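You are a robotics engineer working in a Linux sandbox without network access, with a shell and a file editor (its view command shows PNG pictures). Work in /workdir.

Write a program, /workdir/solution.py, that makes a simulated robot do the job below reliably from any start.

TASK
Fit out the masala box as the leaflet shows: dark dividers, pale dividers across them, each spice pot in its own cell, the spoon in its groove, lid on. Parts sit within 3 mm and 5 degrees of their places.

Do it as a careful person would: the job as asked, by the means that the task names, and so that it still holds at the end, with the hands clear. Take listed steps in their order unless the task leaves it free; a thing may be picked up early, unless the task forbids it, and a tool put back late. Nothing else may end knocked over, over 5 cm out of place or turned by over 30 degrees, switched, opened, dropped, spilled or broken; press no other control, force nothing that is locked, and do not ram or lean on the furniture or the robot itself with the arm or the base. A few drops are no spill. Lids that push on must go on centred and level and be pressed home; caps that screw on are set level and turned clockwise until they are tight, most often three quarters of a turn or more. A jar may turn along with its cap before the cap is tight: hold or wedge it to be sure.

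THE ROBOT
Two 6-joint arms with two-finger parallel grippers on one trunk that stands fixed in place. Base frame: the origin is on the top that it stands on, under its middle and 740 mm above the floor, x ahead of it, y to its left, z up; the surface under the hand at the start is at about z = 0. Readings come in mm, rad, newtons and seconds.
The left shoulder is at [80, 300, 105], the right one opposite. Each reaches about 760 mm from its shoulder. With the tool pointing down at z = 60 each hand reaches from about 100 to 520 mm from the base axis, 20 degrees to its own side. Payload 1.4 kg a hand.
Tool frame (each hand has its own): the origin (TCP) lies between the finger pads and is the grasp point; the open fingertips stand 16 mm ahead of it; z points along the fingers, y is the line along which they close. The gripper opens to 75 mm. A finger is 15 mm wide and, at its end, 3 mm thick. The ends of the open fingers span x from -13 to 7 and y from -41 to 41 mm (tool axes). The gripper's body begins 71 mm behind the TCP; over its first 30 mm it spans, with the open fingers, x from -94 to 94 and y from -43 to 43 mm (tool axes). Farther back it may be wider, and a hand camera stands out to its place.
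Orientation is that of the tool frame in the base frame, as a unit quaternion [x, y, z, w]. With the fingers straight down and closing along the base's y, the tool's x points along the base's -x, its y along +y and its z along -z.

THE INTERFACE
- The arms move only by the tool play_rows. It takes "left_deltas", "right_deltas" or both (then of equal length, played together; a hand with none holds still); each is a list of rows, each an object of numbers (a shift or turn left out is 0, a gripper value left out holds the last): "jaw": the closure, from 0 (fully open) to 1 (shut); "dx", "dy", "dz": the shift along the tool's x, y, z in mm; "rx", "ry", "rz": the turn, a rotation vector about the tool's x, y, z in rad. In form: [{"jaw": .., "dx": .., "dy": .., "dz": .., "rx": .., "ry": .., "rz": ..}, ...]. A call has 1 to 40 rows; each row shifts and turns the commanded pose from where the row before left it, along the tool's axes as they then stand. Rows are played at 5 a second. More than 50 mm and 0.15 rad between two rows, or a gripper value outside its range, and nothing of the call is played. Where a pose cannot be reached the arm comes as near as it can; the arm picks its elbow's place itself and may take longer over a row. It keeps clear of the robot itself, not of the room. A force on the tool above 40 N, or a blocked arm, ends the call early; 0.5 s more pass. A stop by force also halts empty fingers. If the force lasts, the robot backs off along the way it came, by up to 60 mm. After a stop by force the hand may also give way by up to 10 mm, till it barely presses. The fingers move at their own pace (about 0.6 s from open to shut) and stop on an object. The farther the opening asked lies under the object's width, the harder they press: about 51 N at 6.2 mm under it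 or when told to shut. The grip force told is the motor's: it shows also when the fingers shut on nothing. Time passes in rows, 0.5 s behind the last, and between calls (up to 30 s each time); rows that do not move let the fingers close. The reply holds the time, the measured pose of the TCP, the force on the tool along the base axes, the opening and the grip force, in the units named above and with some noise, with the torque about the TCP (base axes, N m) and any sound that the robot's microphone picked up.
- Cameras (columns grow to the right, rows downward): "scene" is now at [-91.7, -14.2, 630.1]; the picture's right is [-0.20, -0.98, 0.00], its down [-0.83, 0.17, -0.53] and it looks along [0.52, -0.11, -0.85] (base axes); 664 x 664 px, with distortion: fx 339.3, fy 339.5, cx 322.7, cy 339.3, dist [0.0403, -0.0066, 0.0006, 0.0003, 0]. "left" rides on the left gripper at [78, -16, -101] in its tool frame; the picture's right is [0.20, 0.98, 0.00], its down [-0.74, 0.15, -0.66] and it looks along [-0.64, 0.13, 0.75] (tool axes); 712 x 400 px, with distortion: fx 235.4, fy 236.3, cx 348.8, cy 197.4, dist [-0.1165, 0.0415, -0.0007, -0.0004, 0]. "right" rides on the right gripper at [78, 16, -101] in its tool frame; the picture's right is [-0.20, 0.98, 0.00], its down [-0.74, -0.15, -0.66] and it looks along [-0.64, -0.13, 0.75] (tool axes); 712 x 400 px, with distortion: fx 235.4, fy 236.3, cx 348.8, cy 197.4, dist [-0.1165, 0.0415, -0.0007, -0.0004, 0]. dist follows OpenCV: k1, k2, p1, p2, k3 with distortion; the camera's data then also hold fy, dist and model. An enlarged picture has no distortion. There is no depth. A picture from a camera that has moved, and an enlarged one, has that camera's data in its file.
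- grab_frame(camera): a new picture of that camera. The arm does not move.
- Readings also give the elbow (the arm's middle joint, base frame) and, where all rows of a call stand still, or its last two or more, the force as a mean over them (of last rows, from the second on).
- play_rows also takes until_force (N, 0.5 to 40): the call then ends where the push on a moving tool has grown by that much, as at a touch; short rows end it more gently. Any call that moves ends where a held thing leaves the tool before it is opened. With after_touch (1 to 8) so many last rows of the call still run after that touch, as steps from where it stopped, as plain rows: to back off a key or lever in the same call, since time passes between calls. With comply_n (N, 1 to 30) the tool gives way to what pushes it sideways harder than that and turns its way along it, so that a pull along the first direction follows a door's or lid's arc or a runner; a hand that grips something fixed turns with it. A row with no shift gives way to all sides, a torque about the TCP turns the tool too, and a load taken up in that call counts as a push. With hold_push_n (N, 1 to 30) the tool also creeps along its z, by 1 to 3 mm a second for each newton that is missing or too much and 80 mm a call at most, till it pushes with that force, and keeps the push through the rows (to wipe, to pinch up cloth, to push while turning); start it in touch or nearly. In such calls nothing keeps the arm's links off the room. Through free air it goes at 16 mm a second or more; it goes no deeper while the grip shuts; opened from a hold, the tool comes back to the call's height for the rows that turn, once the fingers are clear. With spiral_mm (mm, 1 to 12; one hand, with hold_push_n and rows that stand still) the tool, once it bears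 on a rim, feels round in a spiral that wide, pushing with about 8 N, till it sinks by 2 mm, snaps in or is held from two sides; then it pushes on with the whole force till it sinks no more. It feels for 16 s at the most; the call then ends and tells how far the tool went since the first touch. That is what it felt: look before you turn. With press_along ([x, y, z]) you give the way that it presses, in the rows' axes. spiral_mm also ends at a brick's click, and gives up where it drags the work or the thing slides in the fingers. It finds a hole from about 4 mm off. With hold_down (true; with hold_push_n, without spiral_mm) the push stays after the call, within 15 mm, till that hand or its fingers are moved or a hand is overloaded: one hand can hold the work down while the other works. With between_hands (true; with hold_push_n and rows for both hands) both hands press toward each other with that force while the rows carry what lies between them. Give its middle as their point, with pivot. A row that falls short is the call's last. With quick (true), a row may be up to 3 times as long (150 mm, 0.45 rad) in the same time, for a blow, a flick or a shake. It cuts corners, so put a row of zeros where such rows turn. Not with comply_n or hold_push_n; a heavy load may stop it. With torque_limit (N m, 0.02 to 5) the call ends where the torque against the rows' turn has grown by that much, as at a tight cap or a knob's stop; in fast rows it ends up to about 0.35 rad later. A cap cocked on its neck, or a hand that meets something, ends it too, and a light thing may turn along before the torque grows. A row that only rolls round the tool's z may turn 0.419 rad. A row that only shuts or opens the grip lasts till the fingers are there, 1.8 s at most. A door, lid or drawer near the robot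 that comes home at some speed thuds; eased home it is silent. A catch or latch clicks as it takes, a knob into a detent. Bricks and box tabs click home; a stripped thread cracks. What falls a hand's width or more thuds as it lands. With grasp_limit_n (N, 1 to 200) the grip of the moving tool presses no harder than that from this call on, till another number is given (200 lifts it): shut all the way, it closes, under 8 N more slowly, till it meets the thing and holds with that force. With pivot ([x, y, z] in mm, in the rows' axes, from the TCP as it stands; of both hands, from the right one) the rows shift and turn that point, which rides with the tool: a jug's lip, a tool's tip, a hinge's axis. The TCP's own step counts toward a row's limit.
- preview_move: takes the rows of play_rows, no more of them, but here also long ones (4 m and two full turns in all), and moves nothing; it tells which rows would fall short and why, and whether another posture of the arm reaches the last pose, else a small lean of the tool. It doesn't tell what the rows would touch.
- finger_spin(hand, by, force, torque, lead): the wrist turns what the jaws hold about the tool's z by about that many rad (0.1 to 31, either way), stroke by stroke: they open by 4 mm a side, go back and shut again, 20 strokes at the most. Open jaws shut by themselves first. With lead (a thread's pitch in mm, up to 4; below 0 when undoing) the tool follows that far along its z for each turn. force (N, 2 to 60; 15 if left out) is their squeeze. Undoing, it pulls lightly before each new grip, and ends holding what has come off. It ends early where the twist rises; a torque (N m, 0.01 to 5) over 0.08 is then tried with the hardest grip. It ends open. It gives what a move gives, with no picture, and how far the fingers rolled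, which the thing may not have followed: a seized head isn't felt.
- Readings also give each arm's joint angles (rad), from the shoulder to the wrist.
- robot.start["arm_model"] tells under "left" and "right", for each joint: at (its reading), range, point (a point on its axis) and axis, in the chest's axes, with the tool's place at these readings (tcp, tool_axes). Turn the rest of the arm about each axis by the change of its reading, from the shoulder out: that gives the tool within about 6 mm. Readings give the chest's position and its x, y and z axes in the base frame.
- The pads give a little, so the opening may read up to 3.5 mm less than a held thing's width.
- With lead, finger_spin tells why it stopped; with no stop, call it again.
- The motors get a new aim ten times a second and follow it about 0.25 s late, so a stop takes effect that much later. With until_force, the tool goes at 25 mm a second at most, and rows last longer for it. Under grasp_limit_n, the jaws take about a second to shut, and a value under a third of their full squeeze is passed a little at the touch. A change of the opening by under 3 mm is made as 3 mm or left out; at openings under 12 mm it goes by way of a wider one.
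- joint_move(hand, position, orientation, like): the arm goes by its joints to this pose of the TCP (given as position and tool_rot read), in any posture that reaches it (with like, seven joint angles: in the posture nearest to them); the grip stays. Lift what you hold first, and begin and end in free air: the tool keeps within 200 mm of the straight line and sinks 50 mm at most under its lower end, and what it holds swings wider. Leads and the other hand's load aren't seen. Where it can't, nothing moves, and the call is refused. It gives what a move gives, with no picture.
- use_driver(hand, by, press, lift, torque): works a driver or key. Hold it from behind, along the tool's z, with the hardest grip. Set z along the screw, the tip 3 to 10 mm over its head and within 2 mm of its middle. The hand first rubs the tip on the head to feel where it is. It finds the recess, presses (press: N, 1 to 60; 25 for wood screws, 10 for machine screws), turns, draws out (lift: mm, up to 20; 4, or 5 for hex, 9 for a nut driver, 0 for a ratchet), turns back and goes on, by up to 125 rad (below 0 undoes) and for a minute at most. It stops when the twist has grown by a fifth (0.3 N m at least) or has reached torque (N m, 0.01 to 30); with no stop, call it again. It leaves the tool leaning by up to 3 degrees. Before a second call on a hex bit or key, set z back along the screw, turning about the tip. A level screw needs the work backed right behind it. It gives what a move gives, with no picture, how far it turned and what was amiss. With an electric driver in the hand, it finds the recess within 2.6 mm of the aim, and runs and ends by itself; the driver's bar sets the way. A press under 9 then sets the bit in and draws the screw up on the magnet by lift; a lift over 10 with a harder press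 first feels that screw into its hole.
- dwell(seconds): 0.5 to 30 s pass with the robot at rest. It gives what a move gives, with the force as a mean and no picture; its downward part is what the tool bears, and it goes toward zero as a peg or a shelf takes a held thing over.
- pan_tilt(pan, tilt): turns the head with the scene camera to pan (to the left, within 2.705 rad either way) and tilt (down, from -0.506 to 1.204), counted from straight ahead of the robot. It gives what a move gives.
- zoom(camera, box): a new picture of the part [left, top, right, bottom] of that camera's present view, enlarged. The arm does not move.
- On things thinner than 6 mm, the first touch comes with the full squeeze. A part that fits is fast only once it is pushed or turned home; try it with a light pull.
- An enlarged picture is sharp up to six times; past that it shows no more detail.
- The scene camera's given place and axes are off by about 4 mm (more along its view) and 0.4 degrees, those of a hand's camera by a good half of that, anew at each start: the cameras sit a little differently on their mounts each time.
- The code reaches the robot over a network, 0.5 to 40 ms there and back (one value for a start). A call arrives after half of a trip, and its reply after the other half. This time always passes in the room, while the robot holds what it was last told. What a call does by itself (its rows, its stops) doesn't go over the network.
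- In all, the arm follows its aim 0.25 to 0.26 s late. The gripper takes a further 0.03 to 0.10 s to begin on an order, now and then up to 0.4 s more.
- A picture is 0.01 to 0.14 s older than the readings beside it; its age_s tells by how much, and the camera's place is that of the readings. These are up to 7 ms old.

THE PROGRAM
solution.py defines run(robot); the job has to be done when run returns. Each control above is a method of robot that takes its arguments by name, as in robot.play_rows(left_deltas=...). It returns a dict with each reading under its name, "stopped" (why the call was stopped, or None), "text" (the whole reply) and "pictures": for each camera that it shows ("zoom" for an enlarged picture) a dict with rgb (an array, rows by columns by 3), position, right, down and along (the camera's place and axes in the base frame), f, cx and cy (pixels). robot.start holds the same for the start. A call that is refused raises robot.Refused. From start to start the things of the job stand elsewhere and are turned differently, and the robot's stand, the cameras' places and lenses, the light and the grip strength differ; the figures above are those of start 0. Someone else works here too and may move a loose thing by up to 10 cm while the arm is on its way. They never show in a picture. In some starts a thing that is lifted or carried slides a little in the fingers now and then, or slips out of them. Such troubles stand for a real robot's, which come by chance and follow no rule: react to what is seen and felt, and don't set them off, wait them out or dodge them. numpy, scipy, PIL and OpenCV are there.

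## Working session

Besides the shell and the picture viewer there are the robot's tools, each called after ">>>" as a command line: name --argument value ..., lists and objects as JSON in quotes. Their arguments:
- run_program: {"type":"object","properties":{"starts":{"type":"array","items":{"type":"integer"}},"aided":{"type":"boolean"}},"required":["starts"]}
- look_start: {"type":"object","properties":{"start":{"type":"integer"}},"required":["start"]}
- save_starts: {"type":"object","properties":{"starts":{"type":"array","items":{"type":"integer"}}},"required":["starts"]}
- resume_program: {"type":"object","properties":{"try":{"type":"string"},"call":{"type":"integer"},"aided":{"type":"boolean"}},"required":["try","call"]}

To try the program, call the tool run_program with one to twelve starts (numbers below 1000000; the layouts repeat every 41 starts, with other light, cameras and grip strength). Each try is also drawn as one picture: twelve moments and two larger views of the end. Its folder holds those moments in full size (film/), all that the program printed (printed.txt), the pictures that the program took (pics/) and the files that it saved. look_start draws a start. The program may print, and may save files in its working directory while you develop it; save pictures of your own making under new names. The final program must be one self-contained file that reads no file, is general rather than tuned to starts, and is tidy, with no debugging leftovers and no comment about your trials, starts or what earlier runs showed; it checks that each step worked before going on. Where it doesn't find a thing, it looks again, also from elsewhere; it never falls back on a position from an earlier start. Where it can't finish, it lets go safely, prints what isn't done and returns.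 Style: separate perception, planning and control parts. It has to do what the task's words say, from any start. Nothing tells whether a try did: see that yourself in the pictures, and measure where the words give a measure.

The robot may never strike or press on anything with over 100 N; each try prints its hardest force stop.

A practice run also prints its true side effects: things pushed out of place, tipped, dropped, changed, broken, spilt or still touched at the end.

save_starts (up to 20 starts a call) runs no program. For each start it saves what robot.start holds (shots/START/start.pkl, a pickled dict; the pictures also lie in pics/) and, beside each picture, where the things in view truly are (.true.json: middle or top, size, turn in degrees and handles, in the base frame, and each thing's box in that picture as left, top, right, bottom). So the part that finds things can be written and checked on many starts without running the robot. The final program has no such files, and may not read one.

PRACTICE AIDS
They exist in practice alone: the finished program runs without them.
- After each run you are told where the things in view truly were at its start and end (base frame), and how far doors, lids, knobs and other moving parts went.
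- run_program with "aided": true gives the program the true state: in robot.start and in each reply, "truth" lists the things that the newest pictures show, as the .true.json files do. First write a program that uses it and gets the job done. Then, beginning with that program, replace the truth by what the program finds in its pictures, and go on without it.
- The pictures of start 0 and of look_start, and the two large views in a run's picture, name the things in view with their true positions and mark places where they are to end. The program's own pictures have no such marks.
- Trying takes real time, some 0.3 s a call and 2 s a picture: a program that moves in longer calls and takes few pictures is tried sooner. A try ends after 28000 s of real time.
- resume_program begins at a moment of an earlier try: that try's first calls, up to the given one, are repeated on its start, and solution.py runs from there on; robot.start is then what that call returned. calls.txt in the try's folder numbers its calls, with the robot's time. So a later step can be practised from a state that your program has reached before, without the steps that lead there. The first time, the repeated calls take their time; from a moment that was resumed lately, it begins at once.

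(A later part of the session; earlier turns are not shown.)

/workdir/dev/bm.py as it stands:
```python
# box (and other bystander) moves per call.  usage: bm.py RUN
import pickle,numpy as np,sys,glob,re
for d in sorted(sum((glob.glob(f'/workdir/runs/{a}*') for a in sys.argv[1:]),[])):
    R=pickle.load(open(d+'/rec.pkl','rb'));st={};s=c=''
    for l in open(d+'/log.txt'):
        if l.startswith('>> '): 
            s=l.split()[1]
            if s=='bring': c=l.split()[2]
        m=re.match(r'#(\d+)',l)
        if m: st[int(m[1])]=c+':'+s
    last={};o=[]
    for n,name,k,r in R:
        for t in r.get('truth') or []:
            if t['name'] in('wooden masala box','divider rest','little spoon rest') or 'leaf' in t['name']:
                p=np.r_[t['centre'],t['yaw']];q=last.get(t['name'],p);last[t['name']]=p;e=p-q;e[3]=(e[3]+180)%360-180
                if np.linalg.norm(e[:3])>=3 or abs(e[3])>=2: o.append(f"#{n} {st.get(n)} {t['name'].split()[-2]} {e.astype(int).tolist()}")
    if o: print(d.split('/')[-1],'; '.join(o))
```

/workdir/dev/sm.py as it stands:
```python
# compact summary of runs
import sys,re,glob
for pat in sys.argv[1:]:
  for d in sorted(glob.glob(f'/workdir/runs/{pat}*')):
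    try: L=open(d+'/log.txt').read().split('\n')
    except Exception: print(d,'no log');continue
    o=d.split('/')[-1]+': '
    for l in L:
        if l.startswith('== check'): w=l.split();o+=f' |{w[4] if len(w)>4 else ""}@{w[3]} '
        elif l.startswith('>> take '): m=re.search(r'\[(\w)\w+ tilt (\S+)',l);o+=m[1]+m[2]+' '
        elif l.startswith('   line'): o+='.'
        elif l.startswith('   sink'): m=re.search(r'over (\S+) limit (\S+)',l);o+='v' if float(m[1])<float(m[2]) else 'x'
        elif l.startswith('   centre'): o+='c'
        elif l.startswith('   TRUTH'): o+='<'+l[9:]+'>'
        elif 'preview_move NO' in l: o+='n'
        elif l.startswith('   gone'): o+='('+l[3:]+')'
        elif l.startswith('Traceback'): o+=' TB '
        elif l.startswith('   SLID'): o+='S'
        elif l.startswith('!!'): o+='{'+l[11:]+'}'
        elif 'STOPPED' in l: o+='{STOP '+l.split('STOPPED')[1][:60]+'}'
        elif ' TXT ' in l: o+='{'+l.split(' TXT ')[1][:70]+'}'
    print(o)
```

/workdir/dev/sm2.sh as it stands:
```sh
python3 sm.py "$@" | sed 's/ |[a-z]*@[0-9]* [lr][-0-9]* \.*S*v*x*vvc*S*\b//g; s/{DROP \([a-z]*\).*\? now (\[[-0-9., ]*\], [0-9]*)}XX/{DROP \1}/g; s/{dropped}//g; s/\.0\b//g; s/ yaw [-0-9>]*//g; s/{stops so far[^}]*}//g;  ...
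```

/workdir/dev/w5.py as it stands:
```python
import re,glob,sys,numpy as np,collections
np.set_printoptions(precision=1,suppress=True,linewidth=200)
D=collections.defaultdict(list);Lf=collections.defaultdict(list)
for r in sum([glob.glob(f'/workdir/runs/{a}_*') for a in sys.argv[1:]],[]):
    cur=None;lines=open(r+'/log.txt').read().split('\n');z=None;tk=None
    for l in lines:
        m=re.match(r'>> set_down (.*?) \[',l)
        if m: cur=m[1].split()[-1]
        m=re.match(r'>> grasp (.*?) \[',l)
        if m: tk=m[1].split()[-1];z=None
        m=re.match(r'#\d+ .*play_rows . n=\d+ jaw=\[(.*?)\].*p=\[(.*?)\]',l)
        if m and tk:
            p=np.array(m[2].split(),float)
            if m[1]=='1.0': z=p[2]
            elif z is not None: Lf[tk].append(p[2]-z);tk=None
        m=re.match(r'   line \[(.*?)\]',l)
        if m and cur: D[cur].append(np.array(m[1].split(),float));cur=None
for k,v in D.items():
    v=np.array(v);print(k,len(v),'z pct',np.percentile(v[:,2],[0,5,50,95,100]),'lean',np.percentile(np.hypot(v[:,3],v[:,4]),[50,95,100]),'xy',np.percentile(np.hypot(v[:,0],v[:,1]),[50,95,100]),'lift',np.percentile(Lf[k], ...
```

>>> run_program --starts '[84,86,131,132,133,134,135,136,138,139,140,141]' --aided true

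```text
start 84: the program ran to its end; ended at 649 s after 691 calls; force stops 0; side effects: none; picture: runs/028_start84/film.png
truly, at the start (base frame, mm): wooden masala box middle [387.0, 135.0, 17.0], turned -85.0 degrees; dark divider middle [348.0, 388.0, 19.0], turned 19.0 degrees; pale divider middle [366.0, 335.0, 19.0], turned 19.0 degrees; dark divider middle [357.0, 361.0, 19.0], turned 19.0 degrees; pale divider middle [375.0, 308.0, 19.0], turned 19.0 degrees; yellow turmeric pot middle [170.0, 293.0, 21.0], turned -31.0 degrees; red chilli pot middle [151.0, 491.0, 21.0], turned -130.0 degrees; green cardamom pot middle [183.0, -150.0, 21.0], turned -56.0 degrees; white salt pot middle [280.0, 585.0, 21.0], turned 166.0 degrees; brown cumin pot middle [213.0, 16.0, 21.0], turned 64.0 degrees; orange mace pot middle [97.0, 101.0, 21.0], turned 75.0 degrees; pink rose petal pot middle [583.0, 502.0, 21.0], turned -134.0 degrees; beige sesame pot middle [303.0, 484.0, 21.0], turned -87.0 degrees; little wooden spice spoon middle [199.0, 189.0, 16.0], turned -127.0 degrees; glazed masala box lid middle [473.0, -235.0, 28.0], turned -81.0 degrees; divider rest middle [361.0, 348.0, 8.0], turned -71.0 degrees
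truly, at the end (base frame, mm): wooden masala box middle [392.0, 136.0, 17.0], turned -85.0 degrees; dark divider middle [436.0, 140.0, 19.0], turned -85.0 degrees; pale divider middle [410.0, 109.0, 19.0], turned 5.0 degrees; dark divider middle [379.0, 135.0, 19.0], turned -85.0 degrees; pale divider middle [405.0, 166.0, 19.0], turned 5.0 degrees; yellow turmeric pot middle [462.0, 200.0, 27.0], turned 153.0 degrees; red chilli pot middle [464.0, 142.0, 27.0], turned 85.0 degrees; green cardamom pot middle [470.0, 84.0, 27.0], turned -36.0 degrees; black mustard pot middle [403.0, 195.0, 27.0], turned -39.0 degrees; white salt pot middle [409.0, 137.0, 27.0], turned 21.0 degrees; brown cumin pot middle [414.0, 79.0, 27.0], turned 84.0 degrees; orange mace pot middle [345.0, 189.0, 27.0], turned 125.0 degrees; pink rose petal pot middle [349.0, 132.0, 27.0], turned -113.0 degrees; beige sesame pot middle [355.0, 74.0, 27.0], turned 112.0 degrees; little wooden spice spoon middle [301.0, 128.0, 24.0], turned -85.0 degrees; glazed masala box lid middle [392.0, 136.0, 52.0], turned -85.0 degrees
The masala box is fitted out.
calls 691 real 1243s

start 86: the program ran to its end; ended at 589 s after 587 calls; force stops 0; side effects: none; picture: runs/028_start86/film.png
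truly, at the start (base frame, mm): wooden masala box middle [401.0, -223.0, 17.0], turned -160.0 degrees; dark divider middle [399.0, 71.0, 19.0], turned 14.0 degrees; pale divider middle [413.0, 16.0, 19.0], turned 14.0 degrees; dark divider middle [406.0, 44.0, 19.0], turned 14.0 degrees; pale divider middle [420.0, -11.0, 19.0], turned 14.0 degrees; yellow turmeric pot middle [166.0, -436.0, 21.0], turned 91.0 degrees; red chilli pot middle [218.0, 158.0, 21.0], turned 100.0 degrees; green cardamom pot middle [258.0, -458.0, 21.0], turned 169.0 degrees; black mustard pot middle [149.0, -70.0, 21.0], turned 97.0 degrees; white salt pot middle [443.0, 307.0, 21.0], turned -35.0 degrees; brown cumin pot middle [183.0, -320.0, 21.0], turned 93.0 degrees; orange mace pot middle [160.0, 70.0, 21.0], turned 147.0 degrees; pink rose petal pot middle [307.0, 207.0, 21.0], turned -136.0 degrees; beige sesame pot middle [496.0, 151.0, 21.0], turned -10.0 degrees; little wooden spice spoon middle [213.0, -146.0, 16.0], turned -98.0 degrees; glazed masala box lid middle [491.0, -528.0, 28.0], turned -101.0 degrees
truly, at the end (base frame, mm): wooden masala box middle [401.0, -224.0, 17.0], turned -161.0 degrees; dark divider middle [416.0, -266.0, 19.0], turned 19.0 degrees; pale divider middle [378.0, -248.0, 19.0], turned -71.0 degrees; dark divider middle [397.0, -211.0, 19.0], turned 19.0 degrees; pale divider middle [434.0, -229.0, 19.0], turned -71.0 degrees; yellow turmeric pot middle [479.0, -273.0, 27.0], turned 96.0 degrees; red chilli pot middle [426.0, -293.0, 27.0], turned 29.0 degrees; green cardamom pot middle [371.0, -312.0, 27.0], turned -142.0 degrees; black mustard pot middle [461.0, -219.0, 27.0], turned 146.0 degrees; white salt pot middle [407.0, -239.0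, 27.0], turned -166.0 degrees; brown cumin pot middle [352.0, -258.0, 27.0], turned 127.0 degrees; orange mace pot middle [442.0, -164.0, 27.0], turned 166.0 degrees; pink rose petal pot middle [387.0, -184.0, 27.0], turned 139.0 degrees; beige sesame pot middle [332.0, -204.0, 27.0], turned -22.0 degrees; little wooden spice spoon middle [372.0, -139.0, 24.0], turned -161.0 degrees; glazed masala box lid middle [401.0, -223.0, 52.0], turned 19.0 degrees
The masala box is fitted out.
calls 587 real 1113s

start 131: the program ran to its end; ended at 608 s after 648 calls; force stops 0; side effects: none; picture: runs/028_start131/film.png
truly, at the start (base frame, mm): wooden masala box middle [428.0, -52.0, 17.0], turned -93.0 degrees; dark divider middle [429.0, 161.0, 19.0], turned -2.0 degrees; pale divider middle [427.0, 105.0, 19.0], turned -2.0 degrees; dark divider middle [428.0, 133.0, 19.0], turned -2.0 degrees; pale divider middle [426.0, 77.0, 19.0], turned -2.0 degrees; yellow turmeric pot middle [250.0, -260.0, 21.0], turned 113.0 degrees; red chilli pot middle [526.0, 243.0, 21.0], turned 79.0 degrees; green cardamom pot middle [231.0, -383.0, 21.0], turned -96.0 degrees; black mustard pot middle [269.0, 420.0, 21.0], turned -159.0 degrees; white salt pot middle [408.0, 385.0, 21.0], turned 4.0 degrees; brown cumin pot middle [149.0, -192.0, 21.0], turned -122.0 degrees; orange mace pot middle [417.0, 217.0, 21.0], turned -2.0 degrees; pink rose petal pot middle [125.0, 99.0, 21.0], turned -112.0 degrees; beige sesame pot middle [269.0, 126.0, 21.0], turned 12.0 degrees; little wooden spice spoon middle [247.0, -96.0, 16.0], turned -124.0 degrees; glazed masala box lid middle [405.0, -294.0, 28.0], turned -4.0 degrees
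truly, at the end (base frame, mm): wooden masala box middle [427.0, -51.0, 17.0], turned -92.0 degrees; dark divider middle [472.0, -52.0, 19.0], turned -92.0 degrees; pale divider middle [442.0, -81.0, 19.0], turned -2.0 degrees; dark divider middle [414.0, -50.0, 19.0], turned -92.0 degrees; pale divider middle [444.0, -22.0, 19.0], turned -2.0 degrees; yellow turmeric pot middle [503.0, 4.0, 27.0], turned -174.0 degrees; red chilli pot middle [500.0, -53.0, 27.0], turned 32.0 degrees; green cardamom pot middle [500.0, -111.0, 27.0], turned 37.0 degrees; black mustard pot middle [446.0, 7.0, 27.0], turned 124.0 degrees; white salt pot middle [443.0, -52.0, 27.0], turned -58.0 degrees; brown cumin pot middle [442.0, -110.0, 27.0], turned -94.0 degrees; orange mace pot middle [388.0, 8.0, 27.0], turned -4.0 degrees; pink rose petal pot middle [386.0, -48.0, 27.0], turned -159.0 degrees; beige sesame pot middle [383.0, -108.0, 27.0], turned -4.0 degrees; little wooden spice spoon middle [337.0, -48.0, 24.0], turned -92.0 degrees; glazed masala box lid middle [428.0, -51.0, 52.0], turned 88.0 degrees
The masala box is fitted out.
calls 648 real 1180s

start 132: the program ran to its end; ended at 558 s after 599 calls; force stops 0; side effects: none; picture: runs/028_start132/film.png
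truly, at the start (base frame, mm): wooden masala box middle [388.0, 72.0, 17.0], turned -93.0 degrees; dark divider middle [421.0, 286.0, 19.0], turned -2.0 degrees; pale divider middle [419.0, 230.0, 19.0], turned -2.0 degrees; dark divider middle [420.0, 258.0, 19.0], turned -2.0 degrees; pale divider middle [418.0, 202.0, 19.0], turned -2.0 degrees; yellow turmeric pot middle [149.0, -242.0, 21.0], turned -67.0 degrees; red chilli pot middle [343.0, 517.0, 21.0], turned 73.0 degrees; green cardamom pot middle [142.0, -91.0, 21.0], turned -74.0 degrees; white salt pot middle [229.0, 281.0, 21.0], turned -16.0 degrees; brown cumin pot middle [97.0, 62.0, 21.0], turned 149.0 degrees; orange mace pot middle [394.0, 416.0, 21.0], turned -174.0 degrees; pink rose petal pot middle [403.0, 339.0, 21.0], turned 177.0 degrees; beige sesame pot middle [483.0, 380.0, 21.0], turned -24.0 degrees; little wooden spice spoon middle [190.0, 123.0, 16.0], turned -97.0 degrees; glazed masala box lid middle [385.0, -254.0, 28.0], turned 12.0 degrees; divider rest middle [419.0, 244.0, 8.0], turned -92.0 degrees
truly, at the end (base frame, mm): wooden masala box middle [388.0, 72.0, 17.0], turned -93.0 degrees; dark divider middle [433.0, 70.0, 19.0], turned -93.0 degrees; pale divider middle [403.0, 43.0, 19.0], turned -3.0 degrees; dark divider middle [375.0, 73.0, 19.0], turned -93.0 degrees; pale divider middle [406.0, 101.0, 19.0], turned -3.0 degrees; yellow turmeric pot middle [465.0, 127.0, 27.0], turned 36.0 degrees; red chilli pot middle [463.0, 69.0, 27.0], turned -35.0 degrees; green cardamom pot middle [459.0, 10.0, 27.0], turned -61.0 degrees; black mustard pot middle [408.0, 129.0, 27.0], turned 103.0 degrees; white salt pot middle [404.0, 71.0, 27.0], turned -109.0 degrees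; brown cumin pot middle [402.0, 13.0, 27.0], turned 115.0 degrees; orange mace pot middle [350.0, 133.0, 27.0], turned 152.0 degrees; pink rose petal pot middle [346.0, 75.0, 27.0], turned 39.0 degrees; beige sesame pot middle [344.0, 16.0, 27.0], turned -88.0 degrees; little wooden spice spoon middle [298.0, 76.0, 24.0], turned -93.0 degrees; glazed masala box lid middle [389.0, 72.0, 52.0], turned 87.0 degrees
The masala box is fitted out.
calls 599 real 1045s

start 133: the program ran to its end; ended at 626 s after 648 calls; force stops 0; side effects: none; picture: runs/028_start133/film.png
truly, at the start (base frame, mm): wooden masala box middle [397.0, -135.0, 17.0], turned -83.0 degrees; dark divider middle [459.0, 113.0, 19.0], turned -7.0 degrees; pale divider middle [452.0, 58.0, 19.0], turned -7.0 degrees; dark divider middle [455.0, 85.0, 19.0], turned -7.0 degrees; pale divider middle [448.0, 30.0, 19.0], turned -7.0 degrees; yellow turmeric pot middle [173.0, -281.0, 21.0], turned 178.0 degrees; red chilli pot middle [175.0, 22.0, 21.0], turned -152.0 degrees; green cardamom pot middle [174.0, -499.0, 21.0], turned -157.0 degrees; black mustard pot middle [275.0, 47.0, 21.0], turned -64.0 degrees; white salt pot middle [373.0, 217.0, 21.0], turned 176.0 degrees; brown cumin pot middle [196.0, -357.0, 21.0], turned 58.0 degrees; orange mace pot middle [132.0, -90.0, 21.0], turned 180.0 degrees; pink rose petal pot middle [606.0, 159.0, 21.0], turned 97.0 degrees; beige sesame pot middle [106.0, 125.0, 21.0], turned -41.0 degrees; little wooden spice spoon middle [226.0, -109.0, 16.0], turned -96.0 degrees; glazed masala box lid middle [409.0, -452.0, 28.0], turned -15.0 degrees
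truly, at the end (base frame, mm): wooden masala box middle [396.0, -136.0, 17.0], turned -83.0 degrees; dark divider middle [441.0, -130.0, 19.0], turned -83.0 degrees; pale divider middle [408.0, -105.0, 19.0], turned 7.0 degrees; dark divider middle [383.0, -137.0, 19.0], turned -83.0 degrees; pale divider middle [415.0, -162.0, 19.0], turned 7.0 degrees; yellow turmeric pot middle [463.0, -68.0, 27.0], turned 6.0 degrees; red chilli pot middle [469.0, -126.0, 27.0], turned -159.0 degrees; green cardamom pot middle [477.0, -186.0, 27.0], turned 180.0 degrees; black mustard pot middle [404.0, -77.0, 27.0], turned -102.0 degrees; white salt pot middle [412.0, -134.0, 27.0], turned 153.0 degrees; brown cumin pot middle [419.0, -191.0, 27.0], turned 96.0 degrees; orange mace pot middle [348.0, -83.0, 27.0], turned 127.0 degrees; pink rose petal pot middle [354.0, -140.0, 27.0], turned 73.0 degrees; beige sesame pot middle [361.0, -198.0, 27.0], turned -94.0 degrees; glazed masala box lid middle [397.0, -136.0, 52.0], turned -83.0 degrees
The masala box is fitted out.
calls 648 real 1169s

start 134: the program ran to its end; ended at 875 s after 929 calls; force stops 0; side effects: none; picture: runs/028_start134/film.png
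truly, at the start (base frame, mm): wooden masala box middle [374.0, -262.0, 17.0], turned -93.0 degrees; dark divider middle [359.0, -7.0, 19.0], turned -6.0 degrees; pale divider middle [353.0, -63.0, 19.0], turned -6.0 degrees; dark divider middle [356.0, -35.0, 19.0], turned -6.0 degrees; pale divider middle [350.0, -91.0, 19.0], turned -6.0 degrees; red chilli pot middle [138.0, 154.0, 21.0], turned -171.0 degrees; green cardamom pot middle [179.0, -534.0, 21.0], turned -65.0 degrees; black mustard pot middle [183.0, 47.0, 21.0], turned 99.0 degrees; white salt pot middle [136.0, -46.0, 21.0], turned -64.0 degrees; brown cumin pot middle [151.0, -176.0, 21.0], turned 2.0 degrees; orange mace pot middle [327.0, 92.0, 21.0], turned -73.0 degrees; pink rose petal pot middle [600.0, 87.0, 21.0], turned 43.0 degrees; beige sesame pot middle [498.0, 99.0, 21.0], turned -129.0 degrees; little wooden spice spoon middle [217.0, -263.0, 16.0], turned -99.0 degrees; glazed masala box lid middle [423.0, -539.0, 28.0], turned 8.0 degrees; little spoon rest middle [217.0, -263.0, 6.0], turned -99.0 degrees
truly, at the end (base frame, mm): wooden masala box middle [377.0, -263.0, 17.0], turned -92.0 degrees; dark divider middle [422.0, -265.0, 19.0], turned 87.0 degrees; pale divider middle [392.0, -292.0, 19.0], turned -2.0 degrees; dark divider middle [365.0, -262.0, 19.0], turned 88.0 degrees; pale divider middle [395.0, -235.0, 19.0], turned -2.0 degrees; yellow turmeric pot middle [454.0, -208.0, 27.0], turned -45.0 degrees; red chilli pot middle [452.0, -266.0, 27.0], turned 82.0 degrees; green cardamom pot middle [449.0, -323.0, 27.0], turned 82.0 degrees; black mustard pot middle [397.0, -205.0, 27.0], turned 37.0 degrees; white salt pot middle [393.0, -264.0, 27.0],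 turned -97.0 degrees; brown cumin pot middle [391.0, -321.0, 27.0], turned -60.0 degrees; orange mace pot middle [337.0, -204.0, 27.0], turned -106.0 degrees; pink rose petal pot middle [335.0, -260.0, 27.0], turned -65.0 degrees; beige sesame pot middle [333.0, -320.0, 27.0], turned -131.0 degrees; glazed masala box lid middle [378.0, -262.0, 52.0], turned 87.0 degrees
The masala box is fitted out.
calls 929 real 1667s

start 135: the program ran to its end; ended at 686 s after 697 calls; force stops 0; side effects: none; picture: runs/028_start135/film.png
truly, at the start (base frame, mm): wooden masala box middle [383.0, 56.0, 17.0], turned -131.0 degrees; dark divider middle [556.0, 226.0, 19.0], turned -53.0 degrees; pale divider middle [511.0, 192.0, 19.0], turned -53.0 degrees; dark divider middle [533.0, 209.0, 19.0], turned -53.0 degrees; pale divider middle [488.0, 175.0, 19.0], turned -53.0 degrees; yellow turmeric pot middle [121.0, 179.0, 21.0], turned -74.0 degrees; red chilli pot middle [764.0, 219.0, 21.0], turned -45.0 degrees; green cardamom pot middle [87.0, 71.0, 21.0], turned 146.0 degrees; black mustard pot middle [225.0, 262.0, 21.0], turned -110.0 degrees; white salt pot middle [726.0, 430.0, 21.0], turned 90.0 degrees; brown cumin pot middle [36.0, 145.0, 21.0], turned 71.0 degrees; orange mace pot middle [352.0, 356.0, 21.0], turned -88.0 degrees; pink rose petal pot middle [489.0, 382.0, 21.0], turned -137.0 degrees; beige sesame pot middle [560.0, 316.0, 21.0], turned 170.0 degrees; little wooden spice spoon middle [249.0, 143.0, 16.0], turned -137.0 degrees; glazed masala box lid middle [190.0, -127.0, 28.0], turned -50.0 degrees
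truly, at the end (base frame, mm): wooden masala box middle [384.0, 58.0, 17.0], turned -131.0 degrees; dark divider middle [418.0, 28.0, 19.0], turned 49.0 degrees; pale divider middle [377.0, 25.0, 19.0], turned -41.0 degrees; dark divider middle [374.0, 66.0, 19.0], turned 49.0 degrees; pale divider middle [415.0, 69.0, 19.0], turned -41.0 degrees; yellow turmeric pot middle [478.0, 53.0, 27.0], turned -160.0 degrees; red chilli pot middle [440.0, 10.0, 27.0], turned -57.0 degrees; green cardamom pot middle [401.0, -33.0, 27.0], turned 105.0 degrees; black mustard pot middle [434.0, 90.0, 27.0], turned -168.0 degrees; white salt pot middle [396.0, 49.0, 27.0], turned 11.0 degrees; brown cumin pot middle [358.0, 5.0, 27.0], turned -31.0 degrees; orange mace pot middle [389.0, 129.0, 27.0], turned -127.0 degrees; pink rose petal pot middle [353.0, 86.0, 27.0], turned -147.0 degrees; beige sesame pot middle [314.0, 43.0, 27.0], turned 173.0 degrees; little wooden spice spoon middle [317.0, 118.0, 24.0], turned -131.0 degrees; glazed masala box lid middle [384.0, 58.0, 52.0], turned 49.0 degrees
The masala box is fitted out.
calls 697 real 1258s

start 136: the program ran to its end; ended at 638 s after 664 calls; force stops 0; side effects: none; picture: runs/028_start136/film.png
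truly, at the start (base frame, mm): wooden masala box middle [393.0, -168.0, 17.0], turned -91.0 degrees; dark divider middle [436.0, 96.0, 19.0], turned 3.0 degrees; pale divider middle [439.0, 40.0, 19.0], turned 3.0 degrees; dark divider middle [437.0, 68.0, 19.0], turned 3.0 degrees; pale divider middle [440.0, 12.0, 19.0], turned 3.0 degrees; yellow turmeric pot middle [214.0, -346.0, 21.0], turned -170.0 degrees; red chilli pot middle [222.0, -16.0, 21.0], turned -3.0 degrees; green cardamom pot middle [141.0, -439.0, 21.0], turned -143.0 degrees; black mustard pot middle [112.0, -164.0, 21.0], turned 8.0 degrees; white salt pot middle [153.0, 192.0, 21.0], turned 58.0 degrees; brown cumin pot middle [238.0, -463.0, 21.0], turned 52.0 degrees; orange mace pot middle [510.0, 232.0, 21.0], turned -179.0 degrees; pink rose petal pot middle [85.0, 70.0, 21.0], turned -85.0 degrees; beige sesame pot middle [218.0, 95.0, 21.0], turned -7.0 degrees; little wooden spice spoon middle [227.0, -187.0, 16.0], turned -92.0 degrees; glazed masala box lid middle [410.0, -447.0, 28.0], turned 0.0 degrees
truly, at the end (base frame, mm): wooden masala box middle [396.0, -168.0, 17.0], turned -92.0 degrees; dark divider middle [440.0, -170.0, 19.0], turned 88.0 degrees; pale divider middle [411.0, -198.0, 19.0], turned -2.0 degrees; dark divider middle [383.0, -168.0, 19.0], turned 88.0 degrees; pale divider middle [413.0, -140.0, 19.0], turned -2.0 degrees; yellow turmeric pot middle [473.0, -113.0, 27.0], turned 160.0 degrees; red chilli pot middle [470.0, -171.0, 27.0], turned -5.0 degrees; green cardamom pot middle [469.0, -229.0, 27.0], turned 124.0 degrees; black mustard pot middle [414.0, -111.0, 27.0], turned -8.0 degrees; white salt pot middle [412.0, -170.0, 27.0], turned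 -34.0 degrees; brown cumin pot middle [410.0, -226.0, 27.0], turned 51.0 degrees; orange mace pot middle [356.0, -110.0, 27.0], turned 147.0 degrees; pink rose petal pot middle [354.0, -167.0, 27.0], turned -116.0 degrees; beige sesame pot middle [352.0, -226.0, 27.0], turned -25.0 degrees; little wooden spice spoon middle [308.0, -165.0, 24.0], turned -92.0 degrees; glazed masala box lid middle [396.0, -168.0, 52.0], turned 88.0 degrees
The masala box is fitted out.
calls 664 real 1198s

start 138: the program ran to its end; ended at 639 s after 665 calls; force stops 0; side effects: none; picture: runs/028_start138/film.png
truly, at the start (base frame, mm): wooden masala box middle [393.0, 218.0, 17.0], turned -177.0 degrees; dark divider middle [401.0, 493.0, 19.0], turned 6.0 degrees; pale divider middle [407.0, 437.0, 19.0], turned 6.0 degrees; dark divider middle [404.0, 465.0, 19.0], turned 6.0 degrees; pale divider middle [410.0, 409.0, 19.0], turned 6.0 degrees; yellow turmeric pot middle [181.0, 75.0, 21.0], turned 22.0 degrees; red chilli pot middle [312.0, 616.0, 21.0], turned 102.0 degrees; green cardamom pot middle [235.0, -142.0, 21.0], turned -73.0 degrees; black mustard pot middle [65.0, 474.0, 21.0], turned 167.0 degrees; white salt pot middle [210.0, 695.0, 21.0], turned -83.0 degrees; brown cumin pot middle [242.0, -31.0, 21.0], turned 7.0 degrees; orange mace pot middle [398.0, 608.0, 21.0], turned 152.0 degrees; pink rose petal pot middle [216.0, 402.0, 21.0], turned 100.0 degrees; beige sesame pot middle [482.0, 674.0, 21.0], turned -5.0 degrees; little wooden spice spoon middle [250.0, 208.0, 16.0], turned -77.0 degrees; glazed masala box lid middle [439.0, -105.0, 28.0], turned -173.0 degrees
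truly, at the end (base frame, mm): wooden masala box middle [394.0, 212.0, 17.0], turned -176.0 degrees; dark divider middle [397.0, 167.0, 19.0], turned 3.0 degrees; pale divider middle [365.0, 194.0, 19.0], turned -86.0 degrees; dark divider middle [393.0, 225.0, 19.0], turned 4.0 degrees; pale divider middle [424.0, 198.0, 19.0], turned -86.0 degrees; yellow turmeric pot middle [456.0, 142.0, 27.0], turned 56.0 degrees; red chilli pot middle [398.0, 139.0, 27.0], turned 29.0 degrees; green cardamom pot middle [340.0, 134.0, 27.0], turned -24.0 degrees; black mustard pot middle [453.0, 200.0, 27.0], turned 140.0 degrees; white salt pot middle [394.0, 195.0, 27.0], turned 159.0 degrees; brown cumin pot middle [337.0, 192.0, 27.0], turned 25.0 degrees; orange mace pot middle [448.0, 257.0, 27.0], turned 50.0 degrees; pink rose petal pot middle [391.0, 253.0, 27.0], turned -17.0 degrees; beige sesame pot middle [334.0, 251.0, 27.0], turned -92.0 degrees; little wooden spice spoon middle [389.0, 302.0, 24.0], turned -176.0 degrees; glazed masala box lid middle [395.0, 213.0, 52.0], turned -176.0 degrees
The masala box is fitted out.
calls 665 real 1260s

start 139: the program ran to its end; ended at 583 s after 614 calls; force stops 0; side effects: none; picture: runs/028_start139/film.png
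truly, at the start (base frame, mm): wooden masala box middle [397.0, -89.0, 17.0], turned -87.0 degrees; dark divider middle [409.0, 133.0, 19.0], turned -5.0 degrees; pale divider middle [405.0, 77.0, 19.0], turned -5.0 degrees; dark divider middle [407.0, 105.0, 19.0], turned -5.0 degrees; pale divider middle [402.0, 50.0, 19.0], turned -5.0 degrees; yellow turmeric pot middle [183.0, -285.0, 21.0], turned -136.0 degrees; red chilli pot middle [97.0, 154.0, 21.0], turned 108.0 degrees; green cardamom pot middle [197.0, -481.0, 21.0], turned -127.0 degrees; black mustard pot middle [184.0, 201.0, 21.0], turned 56.0 degrees; white salt pot middle [456.0, 318.0, 21.0], turned -138.0 degrees; brown cumin pot middle [134.0, -190.0, 21.0], turned -175.0 degrees; orange mace pot middle [224.0, 40.0, 21.0], turned 6.0 degrees; pink rose petal pot middle [124.0, -69.0, 21.0], turned -130.0 degrees; beige sesame pot middle [417.0, 216.0, 21.0], turned -151.0 degrees; little wooden spice spoon middle [203.0, -101.0, 16.0], turned -97.0 degrees; glazed masala box lid middle [413.0, -342.0, 28.0], turned 170.0 degrees
truly, at the end (base frame, mm): wooden masala box middle [397.0, -87.0, 17.0], turned -87.0 degrees; dark divider middle [442.0, -85.0, 19.0], turned -87.0 degrees; pale divider middle [411.0, -57.0, 19.0], turned 3.0 degrees; dark divider middle [383.0, -88.0, 19.0], turned -87.0 degrees; pale divider middle [414.0, -115.0, 19.0], turned 3.0 degrees; yellow turmeric pot middle [469.0, -24.0, 27.0], turned 48.0 degrees; red chilli pot middle [470.0, -85.0, 27.0], turned 65.0 degrees; green cardamom pot middle [473.0, -143.0, 27.0], turned 9.0 degrees; black mustard pot middle [410.0, -30.0, 27.0], turned -122.0 degrees; white salt pot middle [413.0, -85.0, 27.0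], turned -178.0 degrees; brown cumin pot middle [416.0, -145.0, 27.0], turned -53.0 degrees; orange mace pot middle [352.0, -32.0, 27.0], turned 69.0 degrees; pink rose petal pot middle [356.0, -89.0, 27.0], turned -157.0 degrees; beige sesame pot middle [357.0, -145.0, 27.0], turned -178.0 degrees; glazed masala box lid middle [397.0, -87.0, 52.0], turned -87.0 degrees
The masala box is fitted out.
calls 614 real 1069s

start 140: the program ran to its end; ended at 594 s after 617 calls; force stops 0; side effects: none; picture: runs/028_start140/film.png
truly, at the start (base frame, mm): wooden masala box middle [324.0, -54.0, 17.0], turned -97.0 degrees; dark divider middle [315.0, 184.0, 19.0], turned -6.0 degrees; pale divider middle [309.0, 128.0, 19.0], turned -6.0 degrees; dark divider middle [312.0, 156.0, 19.0], turned -6.0 degrees; pale divider middle [306.0, 100.0, 19.0], turned -6.0 degrees; yellow turmeric pot middle [166.0, -286.0, 21.0], turned 155.0 degrees; red chilli pot middle [318.0, 266.0, 21.0], turned -86.0 degrees; green cardamom pot middle [-54.0, -305.0, 21.0], turned 124.0 degrees; black mustard pot middle [32.0, 116.0, 21.0], turned 125.0 degrees; white salt pot middle [396.0, 380.0, 21.0], turned 69.0 degrees; brown cumin pot middle [5.0, -162.0, 21.0], turned -66.0 degrees; orange mace pot middle [121.0, 128.0, 21.0], turned -172.0 degrees; pink rose petal pot middle [255.0, 419.0, 21.0], turned 97.0 degrees; beige sesame pot middle [519.0, 248.0, 21.0], turned -65.0 degrees; little wooden spice spoon middle [129.0, -64.0, 16.0], turned -129.0 degrees; glazed masala box lid middle [320.0, -305.0, 28.0], turned 0.0 degrees
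truly, at the end (base frame, mm): wooden masala box middle [325.0, -54.0, 17.0], turned -97.0 degrees; dark divider middle [369.0, -60.0, 19.0], turned -97.0 degrees; pale divider middle [344.0, -27.0, 19.0], turned -7.0 degrees; dark divider middle [312.0, -52.0, 19.0], turned -97.0 degrees; pale divider middle [337.0, -85.0, 19.0], turned -7.0 degrees; yellow turmeric pot middle [406.0, -5.0, 27.0], turned -2.0 degrees; red chilli pot middle [397.0, -63.0, 27.0], turned -154.0 degrees; green cardamom pot middle [389.0, -122.0, 27.0], turned 162.0 degrees; black mustard pot middle [347.0, 2.0, 27.0], turned -77.0 degrees; white salt pot middle [340.0, -57.0, 27.0], turned 2.0 degrees; brown cumin pot middle [332.0, -113.0, 27.0], turned 167.0 degrees; orange mace pot middle [290.0, 9.0, 27.0], turned -120.0 degrees; pink rose petal pot middle [283.0, -48.0, 27.0], turned 0.0 degrees; beige sesame pot middle [275.0, -107.0, 27.0], turned -117.0 degrees; little wooden spice spoon middle [235.0, -43.0, 24.0], turned -98.0 degrees; glazed masala box lid middle [325.0, -53.0, 52.0], turned 83.0 degrees
The masala box is fitted out.
calls 617 real 1109s

start 141: the program ran to its end; ended at 569 s after 607 calls; force stops 0; side effects: none; picture: runs/028_start141/film.png
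truly, at the start (base frame, mm): wooden masala box middle [392.0, 157.0, 17.0], turned -89.0 degrees; dark divider middle [416.0, 377.0, 19.0], turned 2.0 degrees; pale divider middle [418.0, 321.0, 19.0], turned 2.0 degrees; dark divider middle [417.0, 349.0, 19.0], turned 2.0 degrees; pale divider middle [420.0, 293.0, 19.0], turned 2.0 degrees; yellow turmeric pot middle [103.0, 64.0, 21.0], turned 157.0 degrees; red chilli pot middle [440.0, 469.0, 21.0], turned 141.0 degrees; green cardamom pot middle [118.0, -45.0, 21.0], turned -111.0 degrees; black mustard pot middle [278.0, 334.0, 21.0], turned -83.0 degrees; white salt pot middle [202.0, 429.0, 21.0], turned -57.0 degrees; brown cumin pot middle [145.0, -181.0, 21.0], turned 110.0 degrees; orange mace pot middle [351.0, 441.0, 21.0], turned -175.0 degrees; pink rose petal pot middle [149.0, 213.0, 21.0], turned 6.0 degrees; beige sesame pot middle [282.0, 614.0, 21.0], turned 57.0 degrees; little wooden spice spoon middle [214.0, 68.0, 16.0], turned -115.0 degrees; glazed masala box lid middle [391.0, -138.0, 28.0], turned -7.0 degrees
truly, at the end (base frame, mm): wooden masala box middle [392.0, 156.0, 17.0], turned -89.0 degrees; dark divider middle [437.0, 157.0, 19.0], turned -88.0 degrees; pale divider middle [409.0, 128.0, 19.0], turned 1.0 degrees; dark divider middle [379.0, 156.0, 19.0], turned -89.0 degrees; pale divider middle [408.0, 185.0, 19.0], turned 1.0 degrees; yellow turmeric pot middle [464.0, 217.0, 27.0], turned -37.0 degrees; red chilli pot middle [465.0, 157.0, 27.0], turned 52.0 degrees; green cardamom pot middle [468.0, 100.0, 27.0], turned -95.0 degrees; black mustard pot middle [408.0, 215.0, 27.0], turned -111.0 degrees; white salt pot middle [409.0, 157.0, 27.0], turned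 94.0 degrees; brown cumin pot middle [410.0, 97.0, 27.0], turned -69.0 degrees; orange mace pot middle [349.0, 214.0, 27.0], turned 141.0 degrees; pink rose petal pot middle [351.0, 155.0, 27.0], turned -128.0 degrees; beige sesame pot middle [352.0, 97.0, 27.0], turned -137.0 degrees; little wooden spice spoon middle [302.0, 154.0, 24.0], turned -89.0 degrees; glazed masala box lid middle [392.0, 156.0, 52.0], turned 91.0 degrees
The masala box is fitted out.
calls 607 real 1109s
```

```bash
cd /workdir/dev; python3 pchk.py 028 | cut -c1-300; python3 bm.py 028 | cut -c1-300 | head -60
```

```text
028_start131 n=15 P(>3)=0.00 pots mean [0.  0.3] pink[-1.5  0.8] red[-0.3 -1.1] black[-0.4  0.9]
028_start132 n=15 P(>3)=0.00 pots mean [0.  0.3] orange[-0.8  0.7] black[0.4 0.8] red[-0.5  0.8]
028_start133 n=15 P(>3)=0.00 pots mean [-0.1  0. ] green[1.7 0.3] yellow[-1.1  0.7] black[ 0.7 -0.9]
028_start134 n=15 P(>3)=0.00 pots mean [-0.   0.1] black[-0.6  1.2] orange[ 1.  -0.7] pink[-1.  -0.3]
028_start135 n=15 P(>3)=0.00 pots mean [-0.4 -0.5] white[-1.2 -1. ] orange[ 1.1 -1. ] green[-0.7 -1.2]
028_start136 n=15 P(>3)=0.04 pots mean [0.4 0.2] spoon[-0.2  2.3] orange[1.2 0. ] white[1.1 0.1]
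028_start138 n=15 P(>3)=0.00 pots mean [0.3 0.1] lid[-1.1 -0.8] orange[1.1 0.5] white[0.8 0.9]
028_start139 n=15 P(>3)=0.01 pots mean [0.2 0.1] beige[-1.9 -0.5] yellow[-1.4  1.1] red[ 1.4 -0.7]
028_start140 n=15 P(>3)=0.02 pots mean [ 0.1 -0.7] green[ 1.4 -1.6] brown[-0.3 -1.3] white[ 1.1 -0.5]
028_start141 n=15 P(>3)=0.00 pots mean [-0.1  0.2] yellow[-1.2 -0.9] brown[1.4 0.3] red[ 0.7 -1.1]
028_start84 n=15 P(>3)=0.00 pots mean [0.4 0.1] yellow[0.3 1.5] red[ 0.2 -1.5] brown[0.6 1.1]
028_start86 n=15 P(>3)=0.00 pots mean [-0.1 -0.3] yellow[ 0.6 -1.7] spoon[-0.4  0.9] beige[0.6 0.7]
pots 108 [0.06, 0.0] [0.75, 0.69]
028_start134 #214 pale:insert masala [6, 1, 0, -1]; #223 pale:insert masala [-5, -1, 0, 1]
028_start138 #340 red:insert masala [0, -3, 0, 0]
```

```bash
cd /workdir/dev; python3 w5.py 028 | cut -c1-250 | tail -30; python3 a7.py 028 | cut -c1-250 | tail -30; wc -l s/*.py
```

```text
divider 48 z pct [59.9 61.5 65.2 68.4 71.7] lean [0.6 1.1 2.4] xy [2.8 5.4 8.4] lift [55.3 56.3 58.9 67.1]
pot 109 z pct [64.  70.6 74.8 77.4 79.1] lean [0.5 1.4 1.9] xy [ 3.1  6.4 12.2] lift [45.8 55.2 60.  66.9]
spoon 12 z pct [61.7 61.9 63.8 66.  66.2] lean [0.5 1.7 2.4] xy [4.2 5.7 5.8] lift [59.2 59.3 60.7 63.1]
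lid 12 z pct [57.8 59.6 62.8 67.9 68.3] lean [1.5 3.  3.8] xy [ 5.8  9.6 10.5] lift [46.3 49.1 55.5 60.5]
POT   insert  n=485 box [-0.22  0.42 -0.34] [0.67 0.67 0.42] cam [ 0.69 -0.04] [0.61 0.51] cot 1.04
      [0, 1, 2, 3] [-0.13  0.07  0.14  0.49] 0.52
      [0, 1, 3] [-0.13  0.07  0.61] 0.52
      [3] [0.65] 0.53
POT   inspect n=109 box [-0.18  0.24 -0.48] [0.53 0.62 0.2 ] cam [ 0.41 -0.08] [0.55 0.53] cot 0.68
      [0, 1, 2, 3] [-0.1  -0.02 -0.27  0.99] 0.51
      [0, 1, 3] [-0.11 -0.    0.63] 0.51
      [3] [0.65] 0.52
POT   review  n=125 box [-0.07  0.27 -0.79] [0.5  0.71 0.49] cam [ 0.33 -0.1 ] [0.71 0.45] cot 0.85
DARK  insert  n=143 box [-0.07  0.17 -0.31] [0.54 0.41 0.58] cam [0.16 0.07] [0.52 0.45] cot 1.83
DARK  inspect n= 24 box [-0.03  0.04 -0.02] [0.56 0.47 0.16] cam [-0.02  0.11] [0.57 0.44] cot 1.13
DARK  review  n= 24 box [0.1  0.09 0.16] [0.52 0.37 0.11] cam [-0.04 -0.02] [0.44 0.48] cot 0.83
PALE  insert  n=152 box [ 0.05 -0.06  0.1 ] [0.44 0.88 0.82] cam [-0.06 -0.01] [0.88 0.45] cot 1.69
PALE  inspect n= 24 box [-0.05  0.03  0.16] [0.55 0.6  0.08] cam [0.05 0.08] [0.61 0.54] cot 1.09
PALE  review  n= 24 box [0.06 0.17 0.18] [0.55 0.49 0.14] cam [ 0.18 -0.05] [0.39 0.63] cot 0.84
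SPOON insert  n= 52 box [-0.15 -0.39 -0.09] [0.91 0.64 1.03] cam [-0.13  0.05] [0.94 0.72] cot 0.70
SPOON inspect n= 12 box [-0.14 -0.3  -0.65] [0.61 0.63 0.23] cam [0.04 0.21] [0.62 0.67] cot 0.52
SPOON review  n= 12 box [-0.17 -0.55 -0.6 ] [0.4  0.55 0.16] cam [-0.4  0.1] [0.65 0.45] cot 0.70
LID   insert  n= 58 box [0.29 0.03 0.31] [0.53 0.66 0.4 ] cam [-0.29 -0.19] [0.61 0.56] cot 1.16
LID   inspect n= 12 box [0.4  0.05 0.01] [0.34 0.61 0.13] cam [-0.12 -0.3 ] [0.55 0.48] cot 0.71
   206 s/10_geometry.py
    71 s/20_kit.py
    51 s/25_estimate.py
   166 s/30_arms.py
   104 s/35_world.py
   232 s/40_fitting.py
   179 s/45_search.py
   375 s/50_eyes.py
   386 s/60_planning.py
   146 s/70_control.py
   389 s/80_job.py
  2305 total
```

```bash
cd /workdir/dev; sh sm2.sh 028_start134 | cut -c1-2500; ls ../runs/028_start134; cat ../runs/028_start134/printed.txt | head
```

```text
028_start134:  |yellow@250 r0 <yellow turmeric pot [144, -370, 21] -> [169, -367, 21] tilt 0><yellow turmeric pot [173, -367, 21] -> [203, -363, 21] tilt 0>{the yellow pot is not where it was}{the yellow pot is not where it was}{the yellow pot is not where it was}{the yellow pot is not where it was}{the yellow pot is not where it was}{the yellow pot is not where it was}{the yellow pot is not where it was} |pink@657 l36 {the fingers do not get down to the pink pot}l36 r8 ...vvcS |yellow@797 {the yellow pot is not where it was}r8 .....vvcccS
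calls.txt
film
film.png
fits.pkl
log.txt
pics
printed.txt
rec.pkl
solution.py
start.pkl
state_122.bin
state_154.bin
state_184.bin
state_250.bin
state_414.bin
state_486.bin
state_516.bin
state_551.bin
state_582.bin
state_615.bin
state_657.bin
state_750.bin
state_797.bin
state_81.bin
state_859.bin
state_896.bin
The masala box is fitted out.
calls 929 real 1667s
```

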